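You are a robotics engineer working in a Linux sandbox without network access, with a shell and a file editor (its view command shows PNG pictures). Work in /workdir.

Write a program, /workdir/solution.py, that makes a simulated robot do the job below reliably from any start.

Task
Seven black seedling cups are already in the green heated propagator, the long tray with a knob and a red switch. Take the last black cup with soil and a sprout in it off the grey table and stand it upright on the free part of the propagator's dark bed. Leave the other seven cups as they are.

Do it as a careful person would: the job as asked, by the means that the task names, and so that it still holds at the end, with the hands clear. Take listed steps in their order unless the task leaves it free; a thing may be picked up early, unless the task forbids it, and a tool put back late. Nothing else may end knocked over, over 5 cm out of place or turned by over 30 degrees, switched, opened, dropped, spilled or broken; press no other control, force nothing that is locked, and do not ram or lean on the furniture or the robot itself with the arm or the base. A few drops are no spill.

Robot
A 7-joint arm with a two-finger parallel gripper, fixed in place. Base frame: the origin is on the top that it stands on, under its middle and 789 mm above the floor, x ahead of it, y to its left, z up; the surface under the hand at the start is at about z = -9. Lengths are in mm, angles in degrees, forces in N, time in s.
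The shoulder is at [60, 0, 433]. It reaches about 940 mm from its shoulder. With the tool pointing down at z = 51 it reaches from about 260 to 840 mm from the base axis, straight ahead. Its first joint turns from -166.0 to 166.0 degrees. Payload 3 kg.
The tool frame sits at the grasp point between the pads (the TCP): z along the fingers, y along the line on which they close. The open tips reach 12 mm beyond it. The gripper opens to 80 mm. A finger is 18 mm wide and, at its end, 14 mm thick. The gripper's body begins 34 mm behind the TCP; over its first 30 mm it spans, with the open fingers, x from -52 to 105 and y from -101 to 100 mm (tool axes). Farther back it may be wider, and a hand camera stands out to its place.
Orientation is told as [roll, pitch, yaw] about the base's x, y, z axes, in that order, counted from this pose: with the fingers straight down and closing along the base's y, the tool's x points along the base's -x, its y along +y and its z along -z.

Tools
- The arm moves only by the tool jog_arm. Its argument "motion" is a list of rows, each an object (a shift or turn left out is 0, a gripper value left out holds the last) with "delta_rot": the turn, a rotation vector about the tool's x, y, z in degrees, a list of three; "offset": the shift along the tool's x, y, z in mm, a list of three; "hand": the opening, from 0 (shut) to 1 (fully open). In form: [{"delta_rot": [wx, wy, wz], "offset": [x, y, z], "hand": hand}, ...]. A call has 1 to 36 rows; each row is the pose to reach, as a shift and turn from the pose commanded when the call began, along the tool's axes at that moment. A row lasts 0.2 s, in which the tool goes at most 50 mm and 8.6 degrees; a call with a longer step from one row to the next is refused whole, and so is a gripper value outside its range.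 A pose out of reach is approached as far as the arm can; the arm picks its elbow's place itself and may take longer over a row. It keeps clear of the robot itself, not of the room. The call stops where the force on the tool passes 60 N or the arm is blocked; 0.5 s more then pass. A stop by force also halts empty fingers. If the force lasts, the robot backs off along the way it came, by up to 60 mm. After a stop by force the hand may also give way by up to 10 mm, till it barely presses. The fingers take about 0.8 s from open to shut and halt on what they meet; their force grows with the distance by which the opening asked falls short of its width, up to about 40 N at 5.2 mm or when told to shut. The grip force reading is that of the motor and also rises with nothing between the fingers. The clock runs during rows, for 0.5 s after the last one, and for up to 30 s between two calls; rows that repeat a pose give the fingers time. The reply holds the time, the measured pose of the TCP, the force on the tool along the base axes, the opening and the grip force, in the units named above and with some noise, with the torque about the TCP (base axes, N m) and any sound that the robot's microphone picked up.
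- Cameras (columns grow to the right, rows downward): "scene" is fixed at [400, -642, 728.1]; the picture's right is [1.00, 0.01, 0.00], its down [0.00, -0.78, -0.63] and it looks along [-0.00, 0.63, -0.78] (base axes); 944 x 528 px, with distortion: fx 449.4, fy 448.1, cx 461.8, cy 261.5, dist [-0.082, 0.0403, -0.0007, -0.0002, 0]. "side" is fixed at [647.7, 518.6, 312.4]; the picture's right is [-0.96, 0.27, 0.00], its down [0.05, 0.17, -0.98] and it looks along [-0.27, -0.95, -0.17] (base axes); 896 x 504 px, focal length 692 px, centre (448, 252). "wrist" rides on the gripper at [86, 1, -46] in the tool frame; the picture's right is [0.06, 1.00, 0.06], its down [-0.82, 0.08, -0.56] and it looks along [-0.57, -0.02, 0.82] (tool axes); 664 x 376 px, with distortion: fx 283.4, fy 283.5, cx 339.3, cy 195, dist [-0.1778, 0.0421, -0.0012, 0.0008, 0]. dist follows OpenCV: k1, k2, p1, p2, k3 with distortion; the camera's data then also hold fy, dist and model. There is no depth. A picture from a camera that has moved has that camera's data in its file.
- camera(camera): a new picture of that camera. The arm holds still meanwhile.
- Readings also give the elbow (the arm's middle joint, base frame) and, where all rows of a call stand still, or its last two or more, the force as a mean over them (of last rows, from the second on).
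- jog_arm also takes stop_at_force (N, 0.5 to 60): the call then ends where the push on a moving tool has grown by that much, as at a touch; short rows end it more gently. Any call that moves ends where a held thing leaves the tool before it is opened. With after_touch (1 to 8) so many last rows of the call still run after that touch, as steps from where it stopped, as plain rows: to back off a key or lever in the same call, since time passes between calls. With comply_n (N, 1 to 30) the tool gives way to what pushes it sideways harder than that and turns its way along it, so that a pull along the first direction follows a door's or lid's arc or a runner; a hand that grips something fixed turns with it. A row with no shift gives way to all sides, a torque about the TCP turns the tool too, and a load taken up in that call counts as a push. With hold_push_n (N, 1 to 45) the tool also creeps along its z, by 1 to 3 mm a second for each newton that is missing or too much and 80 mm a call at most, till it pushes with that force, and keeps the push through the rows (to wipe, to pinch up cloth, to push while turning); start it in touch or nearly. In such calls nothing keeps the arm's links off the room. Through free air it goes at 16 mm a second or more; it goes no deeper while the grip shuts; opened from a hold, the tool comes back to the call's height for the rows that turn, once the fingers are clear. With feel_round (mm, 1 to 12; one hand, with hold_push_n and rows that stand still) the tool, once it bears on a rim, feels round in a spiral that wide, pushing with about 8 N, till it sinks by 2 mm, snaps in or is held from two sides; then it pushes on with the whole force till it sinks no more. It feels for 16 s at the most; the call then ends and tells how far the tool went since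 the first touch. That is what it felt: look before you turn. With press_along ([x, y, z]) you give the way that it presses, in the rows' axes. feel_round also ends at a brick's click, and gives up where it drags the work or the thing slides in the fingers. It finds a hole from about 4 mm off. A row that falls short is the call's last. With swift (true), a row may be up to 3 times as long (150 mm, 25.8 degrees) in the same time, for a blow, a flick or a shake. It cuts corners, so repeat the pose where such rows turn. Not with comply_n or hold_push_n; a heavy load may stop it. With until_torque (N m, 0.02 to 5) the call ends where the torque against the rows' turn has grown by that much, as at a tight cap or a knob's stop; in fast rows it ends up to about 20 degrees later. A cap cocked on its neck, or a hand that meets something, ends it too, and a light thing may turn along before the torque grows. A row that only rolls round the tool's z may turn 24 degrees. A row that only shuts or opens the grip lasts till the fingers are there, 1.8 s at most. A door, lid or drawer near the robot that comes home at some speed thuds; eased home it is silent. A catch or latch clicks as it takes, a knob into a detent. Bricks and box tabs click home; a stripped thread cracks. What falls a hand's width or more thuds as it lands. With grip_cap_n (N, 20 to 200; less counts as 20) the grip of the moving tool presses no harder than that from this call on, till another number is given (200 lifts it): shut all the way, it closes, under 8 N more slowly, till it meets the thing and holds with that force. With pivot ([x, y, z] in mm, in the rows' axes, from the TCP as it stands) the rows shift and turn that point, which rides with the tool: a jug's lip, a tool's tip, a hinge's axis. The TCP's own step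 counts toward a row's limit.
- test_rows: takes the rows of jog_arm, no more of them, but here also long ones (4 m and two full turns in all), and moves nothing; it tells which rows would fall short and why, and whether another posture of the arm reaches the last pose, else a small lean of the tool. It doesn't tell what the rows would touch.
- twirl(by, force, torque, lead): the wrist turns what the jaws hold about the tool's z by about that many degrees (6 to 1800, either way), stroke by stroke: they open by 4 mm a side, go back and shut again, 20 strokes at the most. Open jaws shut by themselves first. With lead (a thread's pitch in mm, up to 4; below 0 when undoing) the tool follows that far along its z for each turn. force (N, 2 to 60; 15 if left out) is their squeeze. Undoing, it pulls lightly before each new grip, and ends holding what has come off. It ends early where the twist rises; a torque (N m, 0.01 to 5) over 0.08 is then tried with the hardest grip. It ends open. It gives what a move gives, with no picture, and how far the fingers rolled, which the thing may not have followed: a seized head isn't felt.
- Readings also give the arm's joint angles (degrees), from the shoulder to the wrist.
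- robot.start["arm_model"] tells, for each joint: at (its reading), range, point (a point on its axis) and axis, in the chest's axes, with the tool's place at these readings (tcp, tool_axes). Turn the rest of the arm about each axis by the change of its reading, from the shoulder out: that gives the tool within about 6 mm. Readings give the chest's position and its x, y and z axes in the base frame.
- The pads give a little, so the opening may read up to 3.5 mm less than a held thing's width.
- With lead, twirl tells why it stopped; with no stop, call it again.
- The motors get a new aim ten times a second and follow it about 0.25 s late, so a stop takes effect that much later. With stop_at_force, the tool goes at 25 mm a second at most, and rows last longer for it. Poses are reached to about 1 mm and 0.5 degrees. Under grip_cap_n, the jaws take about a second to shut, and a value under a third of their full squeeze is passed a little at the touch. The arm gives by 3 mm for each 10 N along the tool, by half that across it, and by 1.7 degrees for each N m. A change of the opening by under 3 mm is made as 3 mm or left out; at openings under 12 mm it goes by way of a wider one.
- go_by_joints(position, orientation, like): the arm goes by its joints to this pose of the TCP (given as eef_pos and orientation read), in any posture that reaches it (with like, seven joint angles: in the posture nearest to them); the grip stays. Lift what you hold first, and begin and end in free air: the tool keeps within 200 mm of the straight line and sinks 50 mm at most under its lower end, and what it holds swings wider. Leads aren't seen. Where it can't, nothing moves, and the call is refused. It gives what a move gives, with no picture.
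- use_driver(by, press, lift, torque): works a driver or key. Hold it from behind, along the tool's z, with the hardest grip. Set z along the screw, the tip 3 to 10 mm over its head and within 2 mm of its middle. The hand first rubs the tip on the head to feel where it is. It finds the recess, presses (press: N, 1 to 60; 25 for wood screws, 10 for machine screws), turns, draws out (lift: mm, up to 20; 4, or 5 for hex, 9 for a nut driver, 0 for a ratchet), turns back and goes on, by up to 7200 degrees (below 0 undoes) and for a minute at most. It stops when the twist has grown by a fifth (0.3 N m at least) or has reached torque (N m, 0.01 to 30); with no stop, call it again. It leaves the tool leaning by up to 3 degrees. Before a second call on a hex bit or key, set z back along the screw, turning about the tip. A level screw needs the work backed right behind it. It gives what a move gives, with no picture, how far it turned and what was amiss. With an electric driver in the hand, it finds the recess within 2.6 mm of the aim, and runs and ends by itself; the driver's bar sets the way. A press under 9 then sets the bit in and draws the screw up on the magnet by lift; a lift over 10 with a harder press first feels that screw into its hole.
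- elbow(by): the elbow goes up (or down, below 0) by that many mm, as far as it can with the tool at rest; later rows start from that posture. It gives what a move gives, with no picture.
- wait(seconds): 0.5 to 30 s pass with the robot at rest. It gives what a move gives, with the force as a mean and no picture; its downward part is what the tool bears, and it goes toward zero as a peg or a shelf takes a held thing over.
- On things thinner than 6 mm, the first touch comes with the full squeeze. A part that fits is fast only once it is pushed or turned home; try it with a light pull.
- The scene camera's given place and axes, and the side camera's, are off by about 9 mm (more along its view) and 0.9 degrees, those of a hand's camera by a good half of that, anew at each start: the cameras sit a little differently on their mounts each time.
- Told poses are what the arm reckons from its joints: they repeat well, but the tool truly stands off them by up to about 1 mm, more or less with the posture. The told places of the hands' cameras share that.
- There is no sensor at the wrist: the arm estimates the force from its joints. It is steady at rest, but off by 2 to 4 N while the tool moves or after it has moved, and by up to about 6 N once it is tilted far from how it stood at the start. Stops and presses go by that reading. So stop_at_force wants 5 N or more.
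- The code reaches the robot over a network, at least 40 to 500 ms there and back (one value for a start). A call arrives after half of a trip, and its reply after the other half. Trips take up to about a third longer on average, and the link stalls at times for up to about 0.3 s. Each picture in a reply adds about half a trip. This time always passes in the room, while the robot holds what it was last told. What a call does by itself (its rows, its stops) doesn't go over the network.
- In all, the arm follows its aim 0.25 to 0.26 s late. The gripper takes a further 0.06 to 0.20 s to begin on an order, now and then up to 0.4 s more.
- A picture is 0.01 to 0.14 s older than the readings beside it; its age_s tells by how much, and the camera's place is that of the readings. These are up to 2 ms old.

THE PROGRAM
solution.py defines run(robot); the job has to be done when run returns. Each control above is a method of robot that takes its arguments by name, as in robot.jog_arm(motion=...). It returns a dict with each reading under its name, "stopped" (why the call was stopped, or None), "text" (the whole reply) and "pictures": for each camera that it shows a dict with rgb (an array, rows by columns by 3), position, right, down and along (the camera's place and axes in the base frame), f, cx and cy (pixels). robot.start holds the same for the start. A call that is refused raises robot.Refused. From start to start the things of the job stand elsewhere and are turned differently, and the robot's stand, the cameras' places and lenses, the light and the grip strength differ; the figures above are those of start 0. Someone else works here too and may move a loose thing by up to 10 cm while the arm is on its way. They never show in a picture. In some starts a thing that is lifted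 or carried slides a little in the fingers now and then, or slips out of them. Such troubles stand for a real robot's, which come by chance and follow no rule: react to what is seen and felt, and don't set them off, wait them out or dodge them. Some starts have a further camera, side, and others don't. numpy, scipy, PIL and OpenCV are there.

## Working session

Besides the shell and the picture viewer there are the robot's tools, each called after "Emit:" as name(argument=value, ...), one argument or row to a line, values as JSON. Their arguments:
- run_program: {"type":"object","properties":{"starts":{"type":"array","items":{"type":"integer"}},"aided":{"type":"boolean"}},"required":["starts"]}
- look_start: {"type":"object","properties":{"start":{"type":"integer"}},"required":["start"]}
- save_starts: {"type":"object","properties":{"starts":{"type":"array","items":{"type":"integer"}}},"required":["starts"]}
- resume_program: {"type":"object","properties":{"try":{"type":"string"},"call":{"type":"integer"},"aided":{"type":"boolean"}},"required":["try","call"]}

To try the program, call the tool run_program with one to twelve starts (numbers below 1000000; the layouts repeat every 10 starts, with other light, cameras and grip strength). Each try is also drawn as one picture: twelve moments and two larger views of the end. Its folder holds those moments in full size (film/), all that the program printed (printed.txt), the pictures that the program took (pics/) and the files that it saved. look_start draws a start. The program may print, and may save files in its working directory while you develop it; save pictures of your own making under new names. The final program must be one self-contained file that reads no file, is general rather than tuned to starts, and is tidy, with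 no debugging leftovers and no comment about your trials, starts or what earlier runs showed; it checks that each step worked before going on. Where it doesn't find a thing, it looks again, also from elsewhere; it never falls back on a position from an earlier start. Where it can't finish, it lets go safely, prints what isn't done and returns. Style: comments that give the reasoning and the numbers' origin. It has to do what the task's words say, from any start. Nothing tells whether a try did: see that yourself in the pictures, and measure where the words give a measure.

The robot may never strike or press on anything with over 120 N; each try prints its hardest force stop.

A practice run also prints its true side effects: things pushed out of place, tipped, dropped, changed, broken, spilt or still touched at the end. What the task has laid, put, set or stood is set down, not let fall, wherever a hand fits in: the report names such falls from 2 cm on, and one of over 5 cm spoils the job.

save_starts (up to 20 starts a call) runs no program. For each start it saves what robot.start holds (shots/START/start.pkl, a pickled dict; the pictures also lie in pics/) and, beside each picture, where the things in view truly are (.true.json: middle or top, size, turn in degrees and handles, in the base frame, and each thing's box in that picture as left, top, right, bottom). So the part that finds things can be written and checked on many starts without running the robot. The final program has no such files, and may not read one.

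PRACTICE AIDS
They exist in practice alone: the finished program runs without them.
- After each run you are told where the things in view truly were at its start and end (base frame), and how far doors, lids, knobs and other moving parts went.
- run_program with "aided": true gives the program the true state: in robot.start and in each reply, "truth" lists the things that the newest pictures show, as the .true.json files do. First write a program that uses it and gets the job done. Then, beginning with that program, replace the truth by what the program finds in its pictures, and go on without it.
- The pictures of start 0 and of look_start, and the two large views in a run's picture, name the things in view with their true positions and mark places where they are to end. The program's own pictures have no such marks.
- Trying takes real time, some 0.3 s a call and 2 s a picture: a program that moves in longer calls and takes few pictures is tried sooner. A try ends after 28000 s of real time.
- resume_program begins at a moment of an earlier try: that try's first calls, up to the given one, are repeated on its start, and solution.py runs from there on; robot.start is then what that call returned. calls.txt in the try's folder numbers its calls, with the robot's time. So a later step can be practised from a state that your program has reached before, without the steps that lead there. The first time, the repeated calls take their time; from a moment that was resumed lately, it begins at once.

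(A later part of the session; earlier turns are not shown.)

```bash
cd /workdir && sed -n 300,545p solution.py
```

```text
def tall_things(views, top, table):
    """Places (x, y) round the cup where something stands that the hand's body could meet.

    Two views, laid flat on the table, agree on all that lies flat and differ on all that
    stands up. A point in the air is taken where both see it against such a difference.
    """
    half, step = 360, 2
    grid = at_z(top, table) + square(half, step)
    flats = [np.log(v.at(cv2.GaussianBlur(v.grey, (0, 0), 1.0), grid) + 15) for v in views]
    seen = np.isfinite(flats[0] + flats[1])
    a, b = (np.where(seen, flat, 0) for flat in flats)
    # Exposure, sheen and the arm's shadow differ smoothly between the views.
    a = a - ndimage.gaussian_filter(a - b, 10) / (ndimage.gaussian_filter(1.0 * seen, 10) + 1e-6)
    # A line in one view counts only if the other has none within 2 mm.
    change = np.max([np.maximum(p - ndimage.maximum_filter(q, 3), ndimage.minimum_filter(q, 3) - p)
                     for p, q in ((a, b), (b, a))], axis=0)
    raised = (change > 0.04) & ndimage.binary_erosion(seen, iterations=2)
    raised = ndimage.binary_fill_holes(ndimage.gaussian_filter(1.0 * raised, 2) > 0.12)
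    near = square(200, 4).reshape(-1, 3)
    near = near[apart(near, 0 * UP) > CUP_RADIUS + 20]
    taken = np.zeros(len(near), bool)
    for height in (75, 85, 95):     # lower things pass under most of the hand
        points = at_z(top, table + height) + near
        cells = [((v.at_height(points - v.position, table) - top)[:, 1::-1] + half) / step for v in views]
        taken |= np.all([ndimage.map_coordinates(raised, c.T, order=0) for c in cells], axis=0)
    return (top + near[taken])[:, :2]


def crowding(pose, things, table):
    """How much the things intrude on a 30 mm margin round the hand's low parts."""
    hand = np.concatenate([box_points(*box) for box in HAND_BOXES]) @ tool_axes(pose).T + pose.point
    gaps = cKDTree(hand[hand[:, 2] < table + TALL + 10, :2]).query(things)[0]
    return np.sum(np.maximum(1 - gaps / 30, 0) ** 2)


# ---------------------------------------------------------------- the propagator

class Tray(namedtuple("Tray", "x y yaw size table")):
    def local(self, points):
        """Base points in the axes of the tray at its nominal size."""
        axes = heading(np.array([self.yaw, self.yaw + 90]))[:, :2]
        return (points[..., :2] - [self.x, self.y]) @ axes.T / self.size

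    def world(self, xy, height):
        axes = heading(np.array([self.yaw, self.yaw + 90]))
        return np.array([self.x, self.y, self.table]) + self.size * (np.asarray(xy) @ axes + height * UP)

    def depth_in(self, box, points):
        """How far points lie inside one of the tray's boxes (below 0: outside)."""
        x, y = np.moveaxis(self.local(points), -1, 0)
        return self.size * np.min([x - box[0], box[1] - x, box[2] - np.abs(y)], axis=0)

    @property
    def middle(self):
        return self.world([np.mean(TRAY_BODY[:2]), 0], RIM_HEIGHT)


def green_patches(view, table):
    """Patches of the tray's colour within reach: (area in mm2, place)."""
    mask = ndimage.binary_closing((view.green > 0.5) & view.usable, iterations=2)
    _, _, stats, middles = cv2.connectedComponentsWithStats(mask.astype(np.uint8))
    places = view.at_height(view.rays(np.nan_to_num(middles)), table + 0.7 * RIM_HEIGHT)
    areas = stats[:, cv2.CC_STAT_AREA] * ((places - view.position) @ view.axes[2] / view.focal[0]) ** 2
    return [(a, p) for a, p in zip(areas[1:], places[1:]) if a > 2500 and 200 < polar(p)[0] < 1200]


def match_tray(view, near, table):
    """The tray's rough pose: the best match of its green frame, at any turn, round a place."""
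    grid = at_z(near, table + RIM_HEIGHT) + square(550, 5)
    green = np.nan_to_num(view.at(view.green, grid) - 0.25)
    patch = square(280, 5)
    matches = []
    for yaw in range(0, 360, 4):
        tray = Tray(0, 0, yaw, 1, table)
        body = tray.depth_in(TRAY_BODY, patch)
        frame = (body > 0) & (tray.depth_in(TRAY_BED, patch) < 0)
        template = np.where(frame, 1, -0.5 * (body > -20)).astype(np.float32)
        _, score, _, (column, row) = cv2.minMaxLoc(cv2.matchTemplate(green, template, cv2.TM_CCORR))
        matches.append((score, *grid[row + len(patch) // 2, column + len(patch) // 2, :2], yaw))
    return Tray(*max(matches)[1:], 1.0, table)


def fit_tray(view, tray, scale=True):
    """Refine the pose so that the tray's walls cover the green pixels; None if they don't."""
    # Soil is left out, since the cups hide parts of the walls.
    chosen = (view.usable & (view.brown < 0.03))[::2, ::2]
    rays, green = view.rays(view.pixels()[::2, ::2])[chosen], view.green[::2, ::2][chosen]
    near = tray.depth_in(TRAY_BODY, view.at_height(rays, tray.table + RIM_HEIGHT)) > -60
    rays, green = rays[near], green[near]
    if green.sum() < 200:
        return None
    free = 4 if scale else 3

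    def drawn(x, blur):
        t = Tray(*x, *tray[free:])
        rim, bed, foot = (view.at_height(rays, t.table + t.size * z) for z in (RIM_HEIGHT, BED_HEIGHT, 6))
        body = np.max([t.depth_in(TRAY_BODY, level) for level in (rim, bed, foot)], axis=0)
        well = np.minimum(t.depth_in(TRAY_MOUTH, rim), t.depth_in(TRAY_BED, bed))
        return 0.5 + 0.5 * np.tanh(np.minimum(body, -well) / blur)

    x = np.array(tray[:free], float)
    for blur in (8, 2.5):
        x = least_squares(lambda x: drawn(x, blur) - green, x, x_scale="jac", max_nfev=15).x
    model, seen = drawn(x, 1) > 0.5, green > 0.5
    fitted = Tray(*x, *tray[free:])
    # The dials and the switch take up a tenth or so of the frame.
    if (model & seen).sum() < 0.6 * (model | seen).sum() or abs(fitted.size - 1) > 0.15:
        return None
    return fitted


def share_in_view(view, tray):
    points = tray.world(square(240, 10)[..., :2], RIM_HEIGHT)
    return np.isfinite(view.at(view.grey, points[tray.depth_in(TRAY_BODY, points) > 0])).mean()


def cups_on_bed(view, tray):
    """Tops of the cups that stand in the tray. Black on dark grey hardly shows; soil does."""
    grid = tray.world(square(180, 1.5)[..., :2], BED_HEIGHT + CUP_HEIGHT - 4)
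    soil = np.nan_to_num(np.clip(view.at(view.brown, grid) / SOIL_BROWN[0], 0, 1))
    radius = apart(square(30, 1.5), 0 * UP)
    disc, rim = radius < 25, (radius > 28) & (radius < 31)
    score = cv2.filter2D(soil, -1, disc / disc.sum() - 0.5 * rim / rim.sum())
    score[tray.depth_in(TRAY_MOUTH, grid) < CUP_RADIUS - 10] = 0
    tops = []
    while score.max() > 0.55:
        top = grid[np.unravel_index(score.argmax(), score.shape)] + 4 * UP
        tops.append(top)
        score[apart(grid, top) < 1.7 * CUP_RADIUS] = 0
    return np.reshape(tops, (-1, 3))


def room_on_bed(tray, others, points, yaw):
    """The least gap left round a cup and the hand that holds it at each of these places."""
    ahead, across = heading(yaw), heading(yaw + 90)
    # An opened finger, as two circles: it spans 37 to 51 mm out and, leaning, 30 mm in width.
    circles = [(0 * UP, CUP_RADIUS)] + [(a * ahead + b * across, 11) for a in (-7, 7) for b in (-44, 44)]
    gaps = []
    for offset, radius in circles:
        gaps.append(tray.depth_in(TRAY_BED, points + offset) - radius)
        gaps += [apart(points + offset, other) - radius - CUP_RADIUS for other in others]
    # The low edge of the leaning hand's body passes over the rim, but not over the knob.
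    knob = tray.world(TRAY_KNOB, 0)
    gaps += [apart(points + 35 * ahead + b * across, knob) - KNOB_RADIUS - 15 for b in range(-90, 91, 30)]
    return np.min(gaps, axis=0)


def choose_spot(tray, others):
    """The hand's pose that stands the cup with the most room round it."""
    points = tray.world(square(110, 2)[..., :2].reshape(-1, 2), BED_HEIGHT) + (CUP_HEIGHT - GRIP_DEPTH) * UP
    radius, bearing = polar(points)
    # By the links' lengths, fingers that point back by 20 degrees reach 710 mm, and fingers
    # that point away reach 837 mm at 20 degrees and 850 mm at 28. More lean gains little and
    # brings the hand's body within 10 mm of the tray's rim.
    options = []
    for twist in (0, -15, 15):
        turn = np.where(radius < 680, 0, 180) + twist
        room = room_on_bed(tray, others, points, bearing + turn)
        score = room - 0.5 * np.maximum(radius - 830, 0) - 0.1 * abs(twist)
        score[(room < 4) | (radius > 846)] = -np.inf
        best = score.argmax()
        options.append((score[best], Pose(points[best], turn[best], np.interp(radius[best], [780, 830], [20, 28]))))
    score, spot = max(options, key=lambda option: option[0])
    if not np.isfinite(score):
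        raise Unfinished("the bed has no free spot within reach")
    return spot


# ---------------------------------------------------------------- the arm

class Arm:
    def __init__(self, robot):
        self.robot, self.reading = robot, robot.start
        picture = robot.start["pictures"].get("wrist") or robot.camera(camera="wrist")["pictures"]["wrist"]
        view = View(picture)
        # The hand camera's place, line of sight and pixel rays in tool axes.
        self.eye = (view.position - self.point) @ self.axes
        self.gaze = view.axes[2] @ self.axes
        self.sight = view.rays(view.pixels()) @ self.axes

    @property
    def point(self):
        return np.array(self.reading["eef_pos"], float)

    @property
    def axes(self):
        return Rotation.from_euler("xyz", self.reading["orientation"], degrees=True).as_matrix() @ TOOL_DOWN

    @property
    def pose(self):
        _, pitch, yaw = self.reading["orientation"]
        return Pose(self.point, (yaw - polar(self.point)[1] + 135) % 360 - 135, pitch)

    def rows(self, poses):
        point, axes = self.point, self.axes
        return [{"offset": ((p.point - point) @ axes).tolist(),
                 "delta_rot": Rotation.from_matrix(axes.T @ tool_axes(p)).as_rotvec(degrees=True).tolist()}
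                for p in poses]

    def reaches(self, *goals):
        poses = [p for a, b in zip((self.pose,) + goals, goals) for p in path(a, b, 150, 40)]
        try:
            return "every row is in reach" in self.robot.test_rows(motion=self.rows(poses))["text"]
        except self.robot.Refused:
            return False

    def move(self, goal, step=35, **options):
        """Go to a pose at `step` mm a row; False if something stopped the move."""
        poses = path(self.pose, goal, step)
        for first in range(0, len(poses), 24):      # 24 rows turn by less than half a circle
            self.reading = self.robot.jog_arm(motion=self.rows(poses[first:first + 24]), **options)
            if self.reading["stopped"]:
                return False
        return True

    def travel(self, goal):
        """Move the empty hand through free air: rise first, sink last."""
        here = self.pose
        legs = [goal]
        if apart(here.point, goal.point) > 250:
            height = max(here.point[2], goal.point[2])
            legs = [p._replace(point=at_z(p.point, height)) for p in (here, goal) if p.point[2] < height - 30] + legs
        for leg in legs:
            if not self.move(leg):
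                raise Unfinished("the arm was stopped on its way: " + self.reading["stopped"])

    def rise(self, z, step=20):
        """Go straight up to this height, unless the hand is above it."""
        return self.point[2] > z - 1 or self.move(self.pose._replace(point=at_z(self.point, z)), step)

    def tidy_posture(self):
        """Bring the elbow back over the line to the hand, where all joints have room."""
        joints = self.reading["joint angles"]
        if abs(joints[2]) > 35 or abs(joints[4]) > 70:
            like = [float(polar(self.point)[1]), 20, 0, joints[3], 0, joints[5], -float(self.pose.turn)]
            try:
                self.reading = self.robot.go_by_joints(position=self.reading["eef_pos"],
                                                       orientation=self.reading["orientation"], like=like)
            except self.robot.Refused:
                self.reading = self.robot.elbow(by=150)

    def set_opening(self, width):
        # The least cap on the force that there is spares the thin cup.
        row = {"hand": float(min(width / FULL_OPENING, 1))}
        self.reading = self.robot.jog_arm(motion=[row] * 3, grip_cap_n=20)
```

Emit:
run_program(
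  starts=[0,3],
)

```text
start 0: the program ran to its end; ended at 65 s after 32 calls; force stops 0; side effects: none; picture: runs/007_start0/film.png
truly, at the start (base frame, mm): dark sprout seedling cup middle [19.0, -311.0, 5.0], turned -16.0 degrees; propagator bed top [605.0, -358.0, 13.0], turned 175.0 degrees; lettuce drawer middle [55.0, -641.0, 84.0], slid to 0.0 (shut 0.0, open 83.0); basil drawer middle [55.0, -641.0, 19.0], slid to 0.0 (shut 0.0, open 83.0); radish drawer middle [137.0, -693.0, 84.0], slid to 0.0 (shut 0.0, open 83.0); seed packet middle [145.0, -347.0, -5.0], its own corners [[203.0, -320.0, -7.0], [126.0, -284.0, -7.0], [88.0, -373.0, -4.0], [160.0, -414.0, -3.0]], 100% lying open; seed chest middle [135.0, -696.0, 59.0], turned 148.0 degrees; damp paper round middle [-91.0, -622.0, -5.0], its own corners [[-62.0, -598.0, -5.0], [-115.0, -593.0, -5.0], [-120.0, -647.0, -5.0], [-67.0, -651.0, -5.0]], 100% lying open; petri dish middle [-91.0, -622.0, -2.0], turned 175.0 degrees; leek drawer middle [137.0, -693.0, 19.0], slid to 0.0 (shut 0.0, open 83.0); lab beaker middle [275.0, -621.0, 38.0], turned -92.0 degrees; pen pot middle [-62.0, -732.0, 38.0], turned -167.0 degrees; cabbage drawer middle [220.0, -745.0, 84.0], slid to 0.0 (shut 0.0, open 83.0); sprouts plant label middle [-217.0, -576.0, -9.0], turned 173.0 degrees; kale drawer middle [220.0, -745.0, 19.0], slid to 0.0 (shut 0.0, open 83.0); kale plant label middle [-226.0, -602.0, -9.0], turned 174.0 degrees
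truly, at the end (base frame, mm): dark sprout seedling cup middle [521.0, -338.0, 27.0], turned 135.0 degrees; propagator bed top [605.0, -358.0, 13.0], turned 175.0 degrees; propagator switch middle [413.0, -265.0, 44.0], turned to -12.0 degrees (shut -12.0, open 12.0); thermostat dial middle [407.0, -328.0, 48.0], turned to 0.0 degrees (shut 0.0, open 270.0); heated propagator middle [566.0, -354.0, 18.0], turned 175.0 degrees; seedling cup middle [615.0, -359.0, 27.0], turned 175.0 degrees; seedling cup middle [576.0, -410.0, 27.0], turned 175.0 degrees; seedling cup middle [650.0, -307.0, 27.0], turned 175.0 degrees; seedling cup middle [640.0, -416.0, 27.0], turned 175.0 degrees; seedling cup middle [680.0, -364.0, 27.0], turned 175.0 degrees; seedling cup middle [715.0, -312.0, 27.0], turned 175.0 degrees; seedling cup middle [705.0, -422.0, 27.0], turned 175.0 degrees; desk fan vanes middle [429.0, -676.0, 182.0], turned to 0.0 degrees (shut 0.0, open 180.0)
truly, parts that move: lettuce drawer slides from 0 (shut) to 83 (open) mm: 0 at the start, 0 to 0 on the way, 0 at the end; basil drawer slides from 0 (shut) to 83 (open) mm: 0 at the start, 0 to 0 on the way, 0 at the end; radish drawer slides from 0 (shut) to 83 (open) mm: 0 at the start, 0 to 0 on the way, 0 at the end; leek drawer slides from 0 (shut) to 83 (open) mm: 0 at the start, 0 to 0 on the way, 0 at the end; cabbage drawer slides from 0 (shut) to 83 (open) mm: 0 at the start, 0 to 0 on the way, 0 at the end; kale drawer slides from 0 (shut) to 83 (open) mm: 0 at the start, 0 to 0 on the way, 0 at the end; propagator switch turns from -12 (shut) to 12 (open) degrees: -12 at the start, -12 to -12 on the way, -12 at the end; thermostat dial turns from 0 (shut) to 270 (open) degrees: 0 at the start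, 0 to 0 on the way, 0 at the end
cup [  18.  -311.3   20.6] 0.986 tray [ 606.99 -357.13  174.91    1.     -8.05] -75 1136
58.3 17.4 [-119.   41.   20.  146.   72.    6.   -3.]
over [-1.7  4.3  1.5  0.   0. ]
end 8 [[ 521. -337.   43.]]
The cup stands on the propagator's bed.

start 3: the program ran to its end; ended at 68 s after 34 calls; force stops 0; side effects: none; picture: runs/007_start3/film.png
truly, at the start (base frame, mm): dark sprout seedling cup middle [391.0, 231.0, 9.0], turned -76.0 degrees; propagator bed top [810.0, 545.0, 17.0], turned -130.0 degrees; propagator switch middle [624.0, 440.0, 48.0], turned to -12.0 degrees (shut -12.0, open 12.0); thermostat dial middle [672.0, 399.0, 52.0], turned to 0.0 degrees (shut 0.0, open 270.0); seed packet middle [537.0, 174.0, -1.0], its own corners [[548.0, 237.0, -3.0], [475.0, 194.0, -3.0], [526.0, 113.0, 0.0], [601.0, 147.0, 1.0]], 100% lying open
truly, at the end (base frame, mm): dark sprout seedling cup middle [747.0, 482.0, 31.0], turned 108.0 degrees; propagator bed top [810.0, 545.0, 17.0], turned -130.0 degrees; thermostat dial middle [672.0, 399.0, 52.0], turned to 0.0 degrees (shut 0.0, open 270.0); propagator switch middle [624.0, 440.0, 48.0], turned to -12.0 degrees (shut -12.0, open 12.0); heated propagator middle [784.0, 514.0, 22.0], turned -130.0 degrees; seedling cup middle [836.0, 490.0, 31.0], turned -130.0 degrees; jar lid middle [755.0, 139.0, 89.0], turned -101.0 degrees; seedling cup middle [816.0, 552.0, 31.0], turned -130.0 degrees; seedling cup middle [793.0, 611.0, 31.0], turned -130.0 degrees; seedling cup middle [878.0, 540.0, 31.0], turned -130.0 degrees; desk fan vanes middle [969.0, 218.0, 186.0], turned to 0.0 degrees (shut 0.0, open 180.0); pea seed jar middle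 [755.0, 139.0, 44.0], turned -101.0 degrees; seed packet middle [537.0, 174.0, -1.0], its own corners [[548.0, 237.0, -3.0], [475.0, 194.0, -3.0], [526.0, 113.0, 0.0], [601.0, 147.0, 1.0]], 100% lying open; jar lid middle [669.0, 747.0, 89.0], turned -179.0 degrees; seedling cup middle [858.0, 602.0, 31.0], turned -130.0 degrees; seedling cup middle [835.0, 660.0, 31.0], turned -130.0 degrees
truly, parts that move: propagator switch turns from -12 (shut) to 12 (open) degrees: -12 at the start, -12 to -12 on the way, -12 at the end; thermostat dial turns from 0 (shut) to 270 (open) degrees: 0 at the start, 0 to 0 on the way, 0 at the end; propagator pointer turns from -125 (shut) to 125 (open) degrees: 0 at the start, 0 to 0 on the way, 0 at the end; desk fan vanes turns from 0 (shut) to 180 (open) degrees: 0 at the start, 0 to 0 on the way, 0 at the end; desk fan speed dial turns from 0 (shut) to 120 (open) degrees: 0 at the start, 0 to 0 on the way, 0 at the end
cup [391.6 230.1  25.7] 1.001 tray [809.52 544.48 229.69   1.    -3.28] 0 241
57.2 12.8 [ 37.  43.  -2. 127.   2.  38.  -1.]
over [ 0.6 -1.1  2.   0.   0. ]
end 8 [[746. 481.  48.]]
The cup stands on the propagator's bed.
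```

View /workdir/runs/007_start0/film.png

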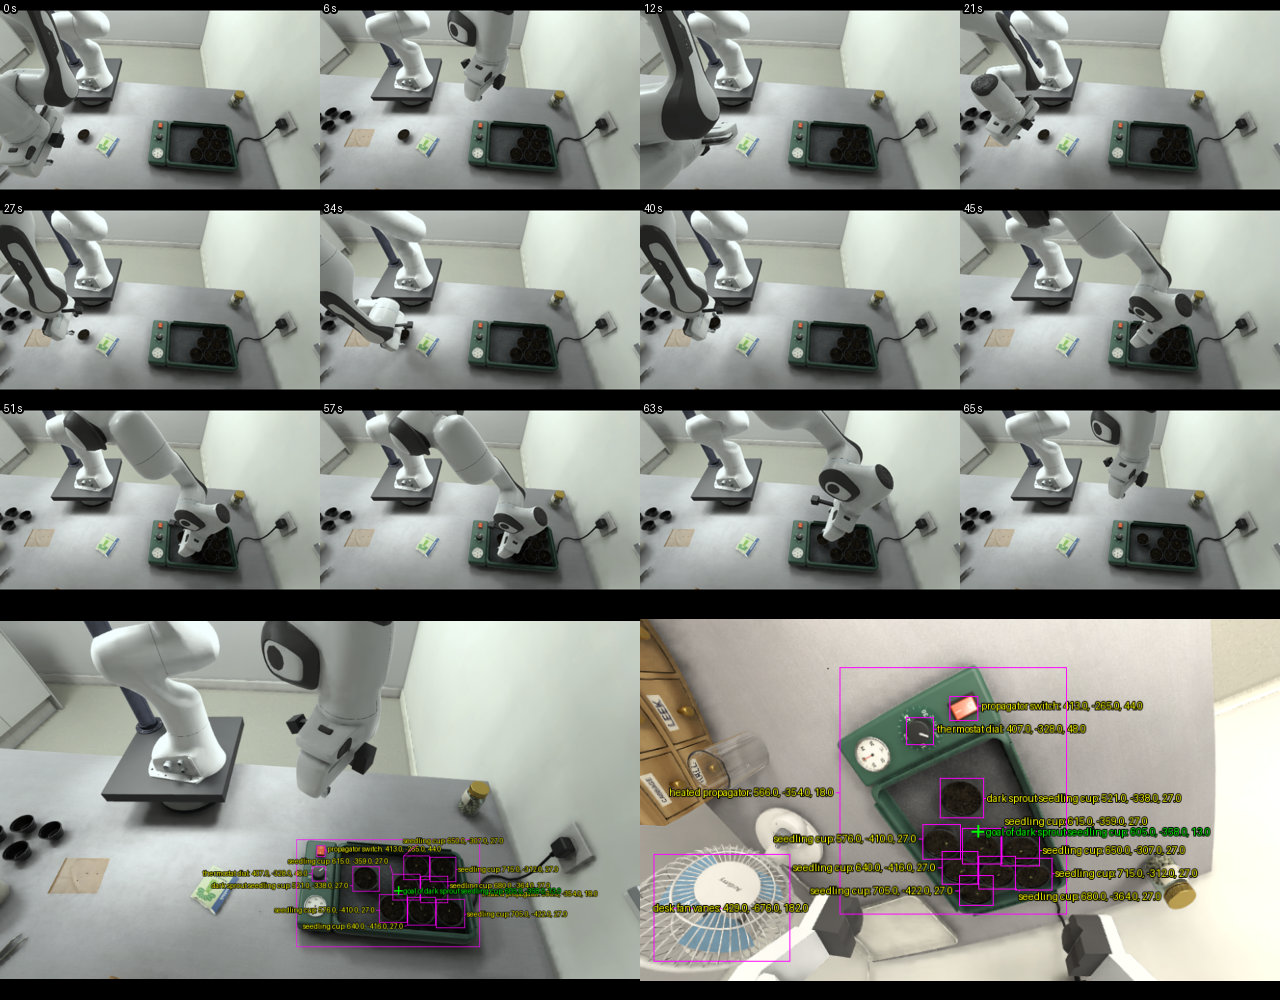

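```bash
cd /workdir && cut -c1-220 runs/007_start0/calls.txt; ls runs/007_start0/pics
```

```text
1 1.5 s jog_arm
2 4.9 s jog_arm
3 5.0 s camera
4 5.6 s camera
5 5.9 s camera
6 9.9 s jog_arm
7 10.0 s camera
8 12.2 s jog_arm
9 12.3 s camera
10 16.0 s jog_arm
11 16.2 s camera
12 21.3 s jog_arm
13 21.4 s camera
14 22.1 s test_rows
15 27.1 s jog_arm
16 30.6 s jog_arm
17 30.7 s camera
18 34.2 s jog_arm
19 36.1 s jog_arm
20 37.7 s jog_arm
21 39.8 s jog_arm
22 45.2 s jog_arm
23 46.0 s jog_arm
24 46.2 s camera
25 50.6 s jog_arm
26 55.6 s jog_arm
27 57.2 s jog_arm
28 59.6 s jog_arm
29 61.1 s jog_arm
30 62.8 s jog_arm
31 64.7 s jog_arm
32 64.8 s camera
000_scene.json
000_scene.png
000_side.json
000_side.png
000_wrist.json
000_wrist.png
003_wrist.json
003_wrist.png
004_scene.json
004_scene.png
005_side.json
005_side.png
007_wrist.json
007_wrist.png
010_wrist.json
010_wrist.png
012_wrist.json
012_wrist.png
015_wrist.json
015_wrist.png
020_wrist.json
020_wrist.png
030_wrist.json
030_wrist.png
041_wrist.json
041_wrist.png
```

Emit:
run_program(
  starts=[101,102,104,105,106,107,108,109],
)

```text
start 101: the program ran to its end; ended at 32 s after 34 calls; force stops 0; side effects: none; picture: runs/008_start101/film.png
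truly, at the start (base frame, mm): dark sprout seedling cup middle [308.0, 202.0, 11.0], turned -124.0 degrees; propagator bed top [99.0, -625.0, 19.0], turned 86.0 degrees; jar lid middle [264.0, -234.0, 91.0], turned -109.0 degrees; bean seed jar middle [264.0, -234.0, 46.0], turned -109.0 degrees; lab beaker middle [297.0, 9.0, 44.0], turned 107.0 degrees; propagator switch middle [188.0, -431.0, 50.0], turned to -12.0 degrees (shut -12.0, open 12.0); thermostat dial middle [125.0, -426.0, 54.0], turned to 0.0 degrees (shut 0.0, open 270.0); seed packet middle [101.0, -164.0, 1.0], its own corners [[129.0, -222.0, -1.0], [163.0, -145.0, -1.0], [74.0, -109.0, 2.0], [34.0, -181.0, 2.0]], 100% lying open
truly, at the end (base frame, mm): dark sprout seedling cup middle [308.0, 202.0, 11.0], turned -124.0 degrees; propagator bed top [99.0, -625.0, 19.0], turned 86.0 degrees; lab beaker middle [297.0, 9.0, 44.0], turned 107.0 degrees; portion cup middle [232.0, 347.0, 11.0], turned 62.0 degrees; damp paper towel middle [119.0, 209.0, -3.0], its own corners [[172.0, 151.0, -3.0], [167.0, 279.0, -2.0], [66.0, 271.0, -2.0], [71.0, 140.0, -3.0]], 100% lying open; portion cup middle [256.0, 442.0, 11.0], turned 159.0 degrees; portion cup middle [174.0, 410.0, 11.0], turned -161.0 degrees; soil tub middle [63.0, 401.0, 34.0], turned 74.0 degrees; portion cup middle [224.0, 523.0, 11.0], turned -178.0 degrees; tweezers middle [-7.0, 225.0, 1.0], turned -130.0 degrees; tweezer arm middle [-21.0, 226.0, 1.0], turned to -0.0 degrees (shut 0.0, open 8.0); jar lid middle [264.0, -234.0, 91.0], turned -109.0 degrees; bean seed jar middle [264.0, -234.0, 46.0], turned -109.0 degrees
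truly, parts that move: propagator switch turns from -12 (shut) to 12 (open) degrees: -12 at the start, -12 to -12 on the way, -12 at the end; thermostat dial turns from 0 (shut) to 270 (open) degrees: 0 at the start, 0 to 0 on the way, 0 at the end; desk fan vanes turns from 0 (shut) to 180 (open) degrees: 0 at the start, 0 to 0 on the way, 0 at the end; desk fan speed dial turns from 0 (shut) to 120 (open) degrees: 0 at the start, 0 to 0 on the way, 0 at the end; tweezer arm turns from 0 (shut) to 8 (open) degrees: -0 at the start, -0 to -0 on the way, -0 at the end
Not done: the cup isn't known to stand on the propagator's bed, as the arm can't reach both the cup and the bed.

start 102: the program ran to its end; ended at 68 s after 32 calls; force stops 0; side effects: none; picture: runs/008_start102/film.png
truly, at the start (base frame, mm): dark sprout seedling cup middle [306.0, 119.0, 12.0], turned 74.0 degrees; propagator bed top [780.0, 514.0, 20.0], turned -128.0 degrees; thermostat dial middle [647.0, 365.0, 55.0], turned to 0.0 degrees (shut 0.0, open 270.0); propagator switch middle [598.0, 404.0, 51.0], turned to -12.0 degrees (shut -12.0, open 12.0); jar lid middle [705.0, 118.0, 92.0], turned 51.0 degrees; seed packet middle [519.0, 135.0, 2.0], its own corners [[528.0, 199.0, 0.0], [457.0, 154.0, 0.0], [510.0, 74.0, 3.0], [584.0, 111.0, 4.0]], 100% lying open; bean seed jar middle [705.0, 118.0, 47.0], turned 51.0 degrees; heated propagator middle [756.0, 483.0, 25.0], turned -128.0 degrees
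truly, at the end (base frame, mm): dark sprout seedling cup middle [716.0, 446.0, 34.0], turned -7.0 degrees; propagator bed top [780.0, 514.0, 20.0], turned -128.0 degrees; thermostat dial middle [647.0, 365.0, 55.0], turned to 0.0 degrees (shut 0.0, open 270.0); propagator switch middle [598.0, 404.0, 51.0], turned to -12.0 degrees (shut -12.0, open 12.0); heated propagator middle [756.0, 483.0, 25.0], turned -128.0 degrees; seedling cup middle [808.0, 460.0, 34.0], turned -128.0 degrees; seedling cup middle [787.0, 522.0, 34.0], turned -128.0 degrees; jar lid middle [705.0, 118.0, 92.0], turned 51.0 degrees; seedling cup middle [762.0, 580.0, 34.0], turned -128.0 degrees; seedling cup middle [848.0, 511.0, 34.0], turned -128.0 degrees; seedling cup middle [827.0, 573.0, 34.0], turned -128.0 degrees; desk fan vanes middle [950.0, 193.0, 189.0], turned to 0.0 degrees (shut 0.0, open 180.0); bean seed jar middle [705.0, 118.0, 47.0], turned 51.0 degrees; seedling cup middle [802.0, 631.0, 34.0], turned -128.0 degrees; seedling cup middle [889.0, 563.0, 34.0], turned -128.0 degrees; seed packet middle [519.0, 135.0, 2.0], its own corners [[528.0, 199.0, 0.0], [457.0, 154.0, 0.0], [510.0, 74.0, 3.0], [584.0, 111.0, 4.0]], 100% lying open
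truly, parts that move: thermostat dial turns from 0 (shut) to 270 (open) degrees: 0 at the start, 0 to 0 on the way, 0 at the end; propagator switch turns from -12 (shut) to 12 (open) degrees: -12 at the start, -12 to -12 on the way, -12 at the end; lettuce drawer slides from 0 (shut) to 83 (open) mm: 0 at the start, 0 to 0 on the way, 0 at the end; propagator pointer turns from -125 (shut) to 125 (open) degrees: 0 at the start, 0 to 0 on the way, 0 at the end; tweezer arm turns from 0 (shut) to 8 (open) degrees: -0 at the start, -0 to -0 on the way, -0 at the end; desk fan speed dial turns from 0 (shut) to 120 (open) degrees: 0 at the start, 0 to 0 on the way, 0 at the end; desk fan vanes turns from 0 (shut) to 180 (open) degrees: 0 at the start, 0 to 0 on the way, 0 at the end
cup [306.9 119.3  25.6] 1.004 tray [785.14 517.61 231.27   1.01  -3.47] -90 1639
58.9 9.8 [ 13.  38.   9. 149. 100.  19. -17.]
over [-8.9 -8.4  2.6  0.   0. ]
end 8 [[717. 447.  48.]]
The cup stands on the propagator's bed.

start 104: the program ran to its end; ended at 90 s after 37 calls; force stops 0; side effects: none; picture: runs/008_start104/film.png
truly, at the start (base frame, mm): dark sprout seedling cup middle [97.0, -315.0, 12.0], turned -8.0 degrees; propagator bed top [196.0, 471.0, 20.0], turned -87.0 degrees; seedling cup middle [252.0, 449.0, 34.0], turned -87.0 degrees; seedling cup middle [195.0, 481.0, 34.0], turned -87.0 degrees; seedling cup middle [248.0, 514.0, 34.0], turned -87.0 degrees; heated propagator middle [198.0, 431.0, 25.0], turned -87.0 degrees; thermostat dial middle [194.0, 271.0, 55.0], turned to 0.0 degrees (shut 0.0, open 270.0); seedling cup middle [139.0, 508.0, 34.0], turned -87.0 degrees; seedling cup middle [192.0, 546.0, 34.0], turned -87.0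 degrees; seedling cup middle [245.0, 579.0, 34.0], turned -87.0 degrees; propagator switch middle [131.0, 267.0, 51.0], turned to -12.0 degrees (shut -12.0, open 12.0); desk fan vanes middle [535.0, 342.0, 188.0], turned to 0.0 degrees (shut 0.0, open 180.0); seedling cup middle [135.0, 573.0, 34.0], turned -87.0 degrees; grow lamp switch middle [284.0, 789.0, 284.0], turned to -12.0 degrees (shut -12.0, open 12.0); desk fan speed dial middle [527.0, 337.0, 45.0], turned to 0.0 degrees (shut 0.0, open 120.0); desk fan middle [580.0, 369.0, 141.0], turned -59.0 degrees
truly, at the end (base frame, mm): dark sprout seedling cup middle [189.0, 390.0, 34.0], turned 147.0 degrees; propagator bed top [196.0, 471.0, 20.0], turned -87.0 degrees; seedling cup middle [195.0, 481.0, 34.0], turned -87.0 degrees; seedling cup middle [252.0, 449.0, 34.0], turned -87.0 degrees; thermostat dial middle [194.0, 271.0, 55.0], turned to 0.0 degrees (shut 0.0, open 270.0); heated propagator middle [198.0, 431.0, 25.0], turned -87.0 degrees; seedling cup middle [139.0, 508.0, 34.0], turned -87.0 degrees; propagator switch middle [131.0, 267.0, 51.0], turned to -12.0 degrees (shut -12.0, open 12.0); seedling cup middle [248.0, 514.0, 34.0], turned -87.0 degrees; seedling cup middle [192.0, 546.0, 34.0], turned -87.0 degrees; seedling cup middle [135.0, 573.0, 34.0], turned -87.0 degrees; seedling cup middle [245.0, 579.0, 34.0], turned -87.0 degrees; desk fan vanes middle [535.0, 342.0, 188.0], turned to 0.0 degrees (shut 0.0, open 180.0); grow lamp switch middle [284.0, 789.0, 284.0], turned to -12.0 degrees (shut -12.0, open 12.0); heated propagator plug middle [113.0, 805.0, 168.0], turned 3.0 degrees; heated propagator cord middle [135.0, 737.0, 30.0]
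truly, parts that move: thermostat dial turns from 0 (shut) to 270 (open) degrees: 0 at the start, 0 to 0 on the way, 0 at the end; propagator switch turns from -12 (shut) to 12 (open) degrees: -12 at the start, -12 to -12 on the way, -12 at the end; desk fan vanes turns from 0 (shut) to 180 (open) degrees: 0 at the start, 0 to 0 on the way, 0 at the end; grow lamp switch turns from -12 (shut) to 12 (open) degrees: -12 at the start, -12 to -12 on the way, -12 at the end; desk fan speed dial turns from 0 (shut) to 120 (open) degrees: 0 at the start, 0 to 0 on the way, 0 at the end; tweezer arm turns from 0 (shut) to 8 (open) degrees: -0 at the start, -0 to -0 on the way, -0 at the end; propagator pointer turns from -125 (shut) to 125 (open) degrees: 0 at the start, 0 to 0 on the way, 0 at the end
cup [  97.4 -314.5   29. ] 0.996 tray [1.9549e+02 4.7148e+02 2.7299e+02 1.0100e+00 1.0000e-01] 0 1054
57.5 13.9 [-85.  37.   1. 148.  -1.  15.   0.]
over [-3.2 -1.7  1.   0.   0. ]
end 7 [[188. 390.  51.]]
The cup stands on the propagator's bed.

start 105: the program ran to its end; ended at 77 s after 33 calls; force stops 0; side effects: none; picture: runs/008_start105/film.png
truly, at the start (base frame, mm): dark sprout seedling cup middle [393.0, 223.0, 13.0], turned 12.0 degrees; propagator bed top [832.0, 522.0, 20.0], turned -132.0 degrees; seed packet middle [546.0, 160.0, 2.0], its own corners [[560.0, 223.0, 0.0], [485.0, 183.0, 0.0], [533.0, 100.0, 4.0], [609.0, 132.0, 4.0]], 100% lying open; lab beaker middle [737.0, 130.0, 46.0], turned 89.0 degrees; lettuce drawer middle [761.0, -82.0, 92.0], slid to 0.0 (shut 0.0, open 83.0); damp paper towel middle [302.0, -123.0, -1.0], its own corners [[296.0, -44.0, -1.0], [221.0, -148.0, -1.0], [306.0, -204.0, -1.0],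 [382.0, -98.0, -1.0]], 100% lying open; tweezer arm middle [390.0, -209.0, 3.0], turned to -0.0 degrees (shut 0.0, open 8.0); basil drawer middle [761.0, -82.0, 27.0], slid to 0.0 (shut 0.0, open 83.0); damp paper round middle [625.0, -194.0, 3.0], its own corners [[623.0, -156.0, 3.0], [587.0, -196.0, 3.0], [627.0, -231.0, 3.0], [663.0, -192.0, 3.0]], 100% lying open; petri dish middle [625.0, -194.0, 5.0], turned -132.0 degrees; tweezers middle [380.0, -218.0, 3.0], turned 93.0 degrees; pen pot middle [359.0, 408.0, 44.0], turned 29.0 degrees; radish drawer middle [848.0, -38.0, 92.0], slid to 0.0 (shut 0.0, open 83.0); thermostat dial middle [689.0, 381.0, 55.0], turned to 0.0 degrees (shut 0.0, open 270.0)
truly, at the end (base frame, mm): dark sprout seedling cup middle [766.0, 458.0, 35.0], turned -155.0 degrees; propagator bed top [832.0, 522.0, 20.0], turned -132.0 degrees; thermostat dial middle [689.0, 381.0, 55.0], turned to 0.0 degrees (shut 0.0, open 270.0); propagator switch middle [642.0, 423.0, 52.0], turned to -12.0 degrees (shut -12.0, open 12.0); heated propagator middle [805.0, 492.0, 25.0], turned -132.0 degrees; seedling cup middle [856.0, 466.0, 35.0], turned -132.0 degrees; seedling cup middle [839.0, 529.0, 35.0], turned -132.0 degrees; lab beaker middle [737.0, 130.0, 46.0], turned 89.0 degrees; jar lid middle [580.0, 697.0, 92.0], turned -95.0 degrees; seedling cup middle [818.0, 588.0, 35.0], turned -132.0 degrees; seed packet middle [546.0, 160.0, 2.0], its own corners [[560.0, 223.0, 0.0], [485.0, 183.0, 0.0], [533.0, 100.0, 4.0], [609.0, 132.0, 4.0]], 100% lying open; desk fan vanes middle [980.0, 190.0, 189.0], turned to 0.0 degrees (shut 0.0, open 180.0); pen pot middle [359.0, 408.0, 44.0], turned 29.0 degrees; seedling cup middle [900.0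, 515.0, 35.0], turned -132.0 degrees; seedling cup middle [882.0, 577.0, 35.0], turned -132.0 degrees; bean seed jar middle [580.0, 697.0, 47.0], turned -95.0 degrees
truly, parts that move: lettuce drawer slides from 0 (shut) to 83 (open) mm: 0 at the start, 0 to 0 on the way, 0 at the end; tweezer arm turns from 0 (shut) to 8 (open) degrees: -0 at the start, -0 to -0 on the way, -0 at the end; basil drawer slides from 0 (shut) to 83 (open) mm: 0 at the start, 0 to 0 on the way, 0 at the end; radish drawer slides from 0 (shut) to 83 (open) mm: 0 at the start, 0 to 0 on the way, 0 at the end; thermostat dial turns from 0 (shut) to 270 (open) degrees: 0 at the start, 0 to 0 on the way, 0 at the end; propagator switch turns from -12 (shut) to 12 (open) degrees: -12 at the start, -12 to -12 on the way, -12 at the end; desk fan vanes turns from 0 (shut) to 180 (open) degrees: 0 at the start, 0 to 0 on the way, 0 at the end; desk fan speed dial turns from 0 (shut) to 120 (open) degrees: 0 at the start, 0 to 0 on the way, 0 at the end
cup [393.5 222.4  27.8] 0.988 tray [834.49 521.15 227.44   1.    -0.91] -15 58
57.8 17.0 [ 21.  43.   9. 128.  -2.  37.  12.]
over [-9.1 -6.4  4.2  0.   0. ]
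end 8 [[767. 459.  50.]]
The cup stands on the propagator's bed.

start 106: the program ran to its end; ended at 68 s after 33 calls; force stops 0; side effects: none; picture: runs/008_start106/film.png
truly, at the start (base frame, mm): dark sprout seedling cup middle [331.0, 150.0, 11.0], turned 26.0 degrees; propagator bed top [856.0, 477.0, 18.0], turned -135.0 degrees; tweezer arm middle [445.0, -220.0, 1.0], turned to -0.0 degrees (shut 0.0, open 8.0); tweezers middle [440.0, -232.0, 1.0], turned 121.0 degrees; damp paper towel middle [296.0, -140.0, -3.0], its own corners [[293.0, -62.0, -4.0], [213.0, -162.0, -3.0], [295.0, -222.0, -3.0], [377.0, -120.0, -4.0]], 100% lying open; sprouts plant label middle [498.0, -295.0, -3.0], turned -137.0 degrees; damp paper round middle [614.0, -227.0, 0.0], its own corners [[614.0, -190.0, 0.0], [577.0, -227.0, 0.0], [614.0, -265.0, 0.0], [652.0, -227.0, 0.0]], 100% lying open; petri dish middle [614.0, -227.0, 3.0], turned -135.0 degrees; kale plant label middle [513.0, -318.0, -3.0], turned -136.0 degrees; leek plant label middle [528.0, -341.0, -3.0], turned -135.0 degrees; dibber middle [517.0, -402.0, 4.0], turned -65.0 degrees; seed packet middle [553.0, 130.0, 0.0], its own corners [[570.0, 192.0, -2.0], [493.0, 156.0, -2.0], [537.0, 70.0, 2.0], [615.0, 99.0, 2.0]], 100% lying open; pen pot middle [714.0, -298.0, 42.0], turned -135.0 degrees; soil tub middle [214.0, -337.0, 34.0], turned 162.0 degrees; lettuce drawer middle [811.0, -180.0, 90.0], slid to 0.0 (shut 0.0, open 83.0); pencil middle [587.0, -404.0, 0.0], turned -138.0 degrees
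truly, at the end (base frame, mm): dark sprout seedling cup middle [783.0, 416.0, 33.0], turned -109.0 degrees; propagator bed top [856.0, 477.0, 18.0], turned -135.0 degrees; thermostat dial middle [707.0, 344.0, 53.0], turned to 0.0 degrees (shut 0.0, open 270.0); propagator switch middle [662.0, 388.0, 50.0], turned to -12.0 degrees (shut -12.0, open 12.0); heated propagator middle [828.0, 449.0, 23.0], turned -135.0 degrees; seedling cup middle [877.0, 421.0, 33.0], turned -135.0 degrees; seedling cup middle [863.0, 484.0, 33.0], turned -135.0 degrees; seedling cup middle [845.0, 544.0, 33.0], turned -135.0 degrees; desk fan vanes middle [988.0, 138.0, 187.0], turned to 0.0 degrees (shut 0.0, open 180.0); seed packet middle [553.0, 130.0, 0.0], its own corners [[570.0, 192.0, -2.0], [493.0, 156.0, -2.0], [537.0, 70.0, 2.0], [615.0, 99.0, 2.0]], 100% lying open; seedling cup middle [923.0, 467.0, 33.0], turned -135.0 degrees; seedling cup middle [909.0, 530.0, 33.0], turned -135.0 degrees; seedling cup middle [891.0, 590.0, 33.0], turned -135.0 degrees
truly, parts that move: tweezer arm turns from 0 (shut) to 8 (open) degrees: -0 at the start, -0 to -0 on the way, -0 at the end; lettuce drawer slides from 0 (shut) to 83 (open) mm: 0 at the start, 0 to 0 on the way, 0 at the end; propagator switch turns from -12 (shut) to 12 (open) degrees: -12 at the start, -12 to -12 on the way, -12 at the end; thermostat dial turns from 0 (shut) to 270 (open) degrees: 0 at the start, 0 to 0 on the way, 0 at the end; desk fan vanes turns from 0 (shut) to 180 (open) degrees: 0 at the start, 0 to 0 on the way, 0 at the end; desk fan speed dial turns from 0 (shut) to 120 (open) degrees: 0 at the start, 0 to 0 on the way, 0 at the end
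cup [330.4 150.2  26. ] 0.99 tray [856.74 480.49 225.1    1.    -2.68] -45 971
58.5 16.6 [  4.  40.  16. 147.  18.  19.  16.]
over [-7.  -8.7  3.5  0.   0. ]
end 8 [[781. 415.  49.]]
The cup stands on the propagator's bed.

start 107: the program ran to its end; ended at 25 s after 33 calls; force stops 0; side effects: none; picture: runs/008_start107/film.png
truly, at the start (base frame, mm): dark sprout seedling cup middle [236.0, 357.0, 10.0], turned -60.0 degrees; propagator bed top [512.0, -345.0, 18.0], turned 133.0 degrees; jar lid middle [438.0, 31.0, 90.0], turned 121.0 degrees; pea seed jar middle [438.0, 31.0, 45.0], turned 121.0 degrees; pen pot middle [298.0, 208.0, 43.0], turned 126.0 degrees
truly, at the end (base frame, mm): dark sprout seedling cup middle [236.0, 357.0, 10.0], turned -60.0 degrees; propagator bed top [512.0, -345.0, 18.0], turned 133.0 degrees; pen pot middle [298.0, 208.0, 43.0], turned 126.0 degrees; jar lid middle [438.0, 31.0, 90.0], turned 121.0 degrees; pea seed jar middle [438.0, 31.0, 45.0], turned 121.0 degrees; damp paper towel middle [-79.0, 243.0, -4.0], its own corners [[0.0, 242.0, -4.0], [-96.0, 326.0, -3.0], [-160.0, 248.0, -3.0], [-62.0, 162.0, -4.0]], 100% lying open; portion cup middle [-98.0, 431.0, 10.0], turned 177.0 degrees; seed packet middle [180.0, -26.0, -1.0], its own corners [[241.0, -46.0, -3.0], [208.0, 32.0, -2.0], [121.0, -8.0, 1.0], [145.0, -87.0, 1.0]], 100% lying open
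truly, parts that move: thermostat dial turns from 0 (shut) to 270 (open) degrees: 0 at the start, 0 to 0 on the way, 0 at the end; propagator switch turns from -12 (shut) to 12 (open) degrees: -12 at the start, -12 to -12 on the way, -12 at the end; desk fan vanes turns from 0 (shut) to 180 (open) degrees: 0 at the start, 0 to 0 on the way, 0 at the end
Not done: the cup isn't known to stand on the propagator's bed, as the arm can't reach both the cup and the bed.

start 108: the program ran to its end; ended at 74 s after 33 calls; force stops 0; side effects: none; picture: runs/008_start108/film.png
truly, at the start (base frame, mm): dark sprout seedling cup middle [298.0, 187.0, 6.0], turned 140.0 degrees; propagator bed top [836.0, 404.0, 14.0], turned -139.0 degrees; seed packet middle [510.0, 79.0, -4.0], its own corners [[531.0, 139.0, -6.0], [452.0, 108.0, -6.0], [490.0, 20.0, -3.0], [570.0, 43.0, -3.0]], 100% lying open; thermostat dial middle [678.0, 281.0, 49.0], turned to 0.0 degrees (shut 0.0, open 270.0); propagator switch middle [637.0, 329.0, 45.0], turned to -12.0 degrees (shut -12.0, open 12.0); lettuce drawer middle [746.0, -248.0, 85.0], slid to 0.0 (shut 0.0, open 83.0); radish drawer middle [820.0, -184.0, 85.0], slid to 0.0 (shut 0.0, open 83.0); desk fan vanes middle [945.0, 57.0, 183.0], turned to 0.0 degrees (shut 0.0, open 180.0); seed chest middle [822.0, -187.0, 60.0], turned -139.0 degrees; cabbage drawer middle [893.0, -119.0, 85.0], slid to 0.0 (shut 0.0, open 83.0); damp paper round middle [547.0, -282.0, -4.0], its own corners [[549.0, -244.0, -4.0], [509.0, -280.0, -4.0], [544.0, -320.0, -4.0], [584.0, -285.0, -4.0]], 100% lying open; petri dish middle [547.0, -282.0, -1.0], turned -139.0 degrees; basil drawer middle [746.0, -248.0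, 20.0], slid to 0.0 (shut 0.0, open 83.0); leek drawer middle [820.0, -184.0, 20.0], slid to 0.0 (shut 0.0, open 83.0); kale drawer middle [893.0, -119.0, 20.0], slid to 0.0 (shut 0.0, open 83.0); desk fan speed dial middle [936.0, 60.0, 39.0], turned to 0.0 degrees (shut 0.0, open 120.0)
truly, at the end (base frame, mm): dark sprout seedling cup middle [762.0, 348.0, 28.0], turned -51.0 degrees; propagator bed top [836.0, 404.0, 14.0], turned -139.0 degrees; thermostat dial middle [678.0, 281.0, 49.0], turned to 0.0 degrees (shut 0.0, open 270.0); propagator switch middle [637.0, 329.0, 45.0], turned to -12.0 degrees (shut -12.0, open 12.0); heated propagator middle [807.0, 378.0, 19.0], turned -139.0 degrees; seedling cup middle [854.0, 346.0, 28.0], turned -139.0 degrees; seedling cup middle [844.0, 411.0, 28.0], turned -139.0 degrees; seedling cup middle [830.0, 472.0, 28.0], turned -139.0 degrees; seedling cup middle [903.0, 389.0, 28.0], turned -139.0 degrees; desk fan vanes middle [945.0, 57.0, 183.0], turned to 0.0 degrees (shut 0.0, open 180.0); seedling cup middle [893.0, 453.0, 28.0], turned -139.0 degrees; seedling cup middle [879.0, 515.0, 28.0], turned -139.0 degrees; seed packet middle [510.0, 79.0, -4.0], its own corners [[531.0, 139.0, -6.0], [452.0, 108.0, -6.0], [490.0, 20.0, -3.0], [570.0, 43.0, -3.0]], 100% lying open; seedling cup middle [952.0, 432.0, 28.0], turned -139.0 degrees
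truly, parts that move: thermostat dial turns from 0 (shut) to 270 (open) degrees: 0 at the start, 0 to 0 on the way, 0 at the end; propagator switch turns from -12 (shut) to 12 (open) degrees: -12 at the start, -12 to -12 on the way, -12 at the end; lettuce drawer slides from 0 (shut) to 83 (open) mm: 0 at the start, 0 to 0 on the way, 0 at the end; radish drawer slides from 0 (shut) to 83 (open) mm: 0 at the start, 0 to 0 on the way, 0 at the end; desk fan vanes turns from 0 (shut) to 180 (open) degrees: 0 at the start, 0 to 0 on the way, 0 at the end; cabbage drawer slides from 0 (shut) to 83 (open) mm: 0 at the start, 0 to 0 on the way, 0 at the end; basil drawer slides from 0 (shut) to 83 (open) mm: 0 at the start, 0 to 0 on the way, 0 at the end; leek drawer slides from 0 (shut) to 83 (open) mm: 0 at the start, 0 to 0 on the way, 0 at the end
cup [298.  186.2  21.1] 1.005 tray [836.32 404.55 221.19   1.01  -8.02] 0 914
58.9 10.4 [ 30.  38.   4. 148. -16.  15.  12.]
over [-6.9 -4.9  3.1  0.   0. ]
end 8 [[760. 348.  43.]]
The cup stands on the propagator's bed.

start 109: the program ran to its end; ended at 77 s after 32 calls; force stops 0; side effects: none; picture: runs/008_start109/film.png
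truly, at the start (base frame, mm): dark sprout seedling cup middle [477.0, 36.0, 8.0], turned -155.0 degrees; propagator bed top [831.0, 481.0, 16.0], turned -134.0 degrees; seed packet middle [534.0, 129.0, -3.0], its own corners [[550.0, 191.0, -5.0], [474.0, 153.0, -4.0], [519.0, 69.0, -1.0], [596.0, 98.0, -1.0]], 100% lying open; thermostat dial middle [684.0, 345.0, 51.0], turned to 0.0 degrees (shut 0.0, open 270.0); propagator switch middle [638.0, 389.0, 47.0], turned to -12.0 degrees (shut -12.0, open 12.0)
truly, at the end (base frame, mm): dark sprout seedling cup middle [765.0, 422.0, 30.0], turned 126.0 degrees; propagator bed top [831.0, 481.0, 16.0], turned -134.0 degrees; thermostat dial middle [684.0, 345.0, 51.0], turned to 0.0 degrees (shut 0.0, open 270.0); propagator switch middle [638.0, 389.0, 47.0], turned to -12.0 degrees (shut -12.0, open 12.0); heated propagator middle [803.0, 453.0, 21.0], turned -134.0 degrees; seedling cup middle [853.0, 425.0, 30.0], turned -134.0 degrees; seedling cup middle [838.0, 488.0, 30.0], turned -134.0 degrees; seedling cup middle [819.0, 548.0, 30.0], turned -134.0 degrees; seedling cup middle [898.0, 472.0, 30.0], turned -134.0 degrees; desk fan vanes middle [969.0, 145.0, 184.0], turned to 0.0 degrees (shut 0.0, open 180.0); seedling cup middle [883.0, 535.0, 30.0], turned -134.0 degrees; seed packet middle [534.0, 129.0, -3.0], its own corners [[550.0, 191.0, -5.0], [474.0, 153.0, -4.0], [519.0, 69.0, -1.0], [596.0, 98.0, -1.0]], 100% lying open; seedling cup middle [864.0, 595.0, 30.0], turned -134.0 degrees; seedling cup middle [943.0, 519.0, 30.0], turned -134.0 degrees
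truly, parts that move: thermostat dial turns from 0 (shut) to 270 (open) degrees: 0 at the start, 0 to 0 on the way, 0 at the end; propagator switch turns from -12 (shut) to 12 (open) degrees: -12 at the start, -12 to -12 on the way, -12 at the end; desk fan vanes turns from 0 (shut) to 180 (open) degrees: 0 at the start, 0 to 0 on the way, 0 at the end; lettuce drawer slides from 0 (shut) to 83 (open) mm: 0 at the start, 0 to 0 on the way, 0 at the end; radish drawer slides from 0 (shut) to 83 (open) mm: 0 at the start, 0 to 0 on the way, 0 at the end; basil drawer slides from 0 (shut) to 83 (open) mm: 0 at the start, 0 to 0 on the way, 0 at the end; cabbage drawer slides from 0 (shut) to 83 (open) mm: 0 at the start, 0 to 0 on the way, 0 at the end; leek drawer slides from 0 (shut) to 83 (open) mm: 0 at the start, 0 to 0 on the way, 0 at the end
cup [477.   36.1  22. ] 0.996 tray [833.77 483.14 225.79   1.01  -6.9 ] -75 397
58.2 16.0 [ -3.  43.   4. 131.  55.  28.  16.]
over [-4.9 -3.7  2.8  0.   0. ]
end 8 [[766. 422.  44.]]
The cup stands on the propagator's bed.
```

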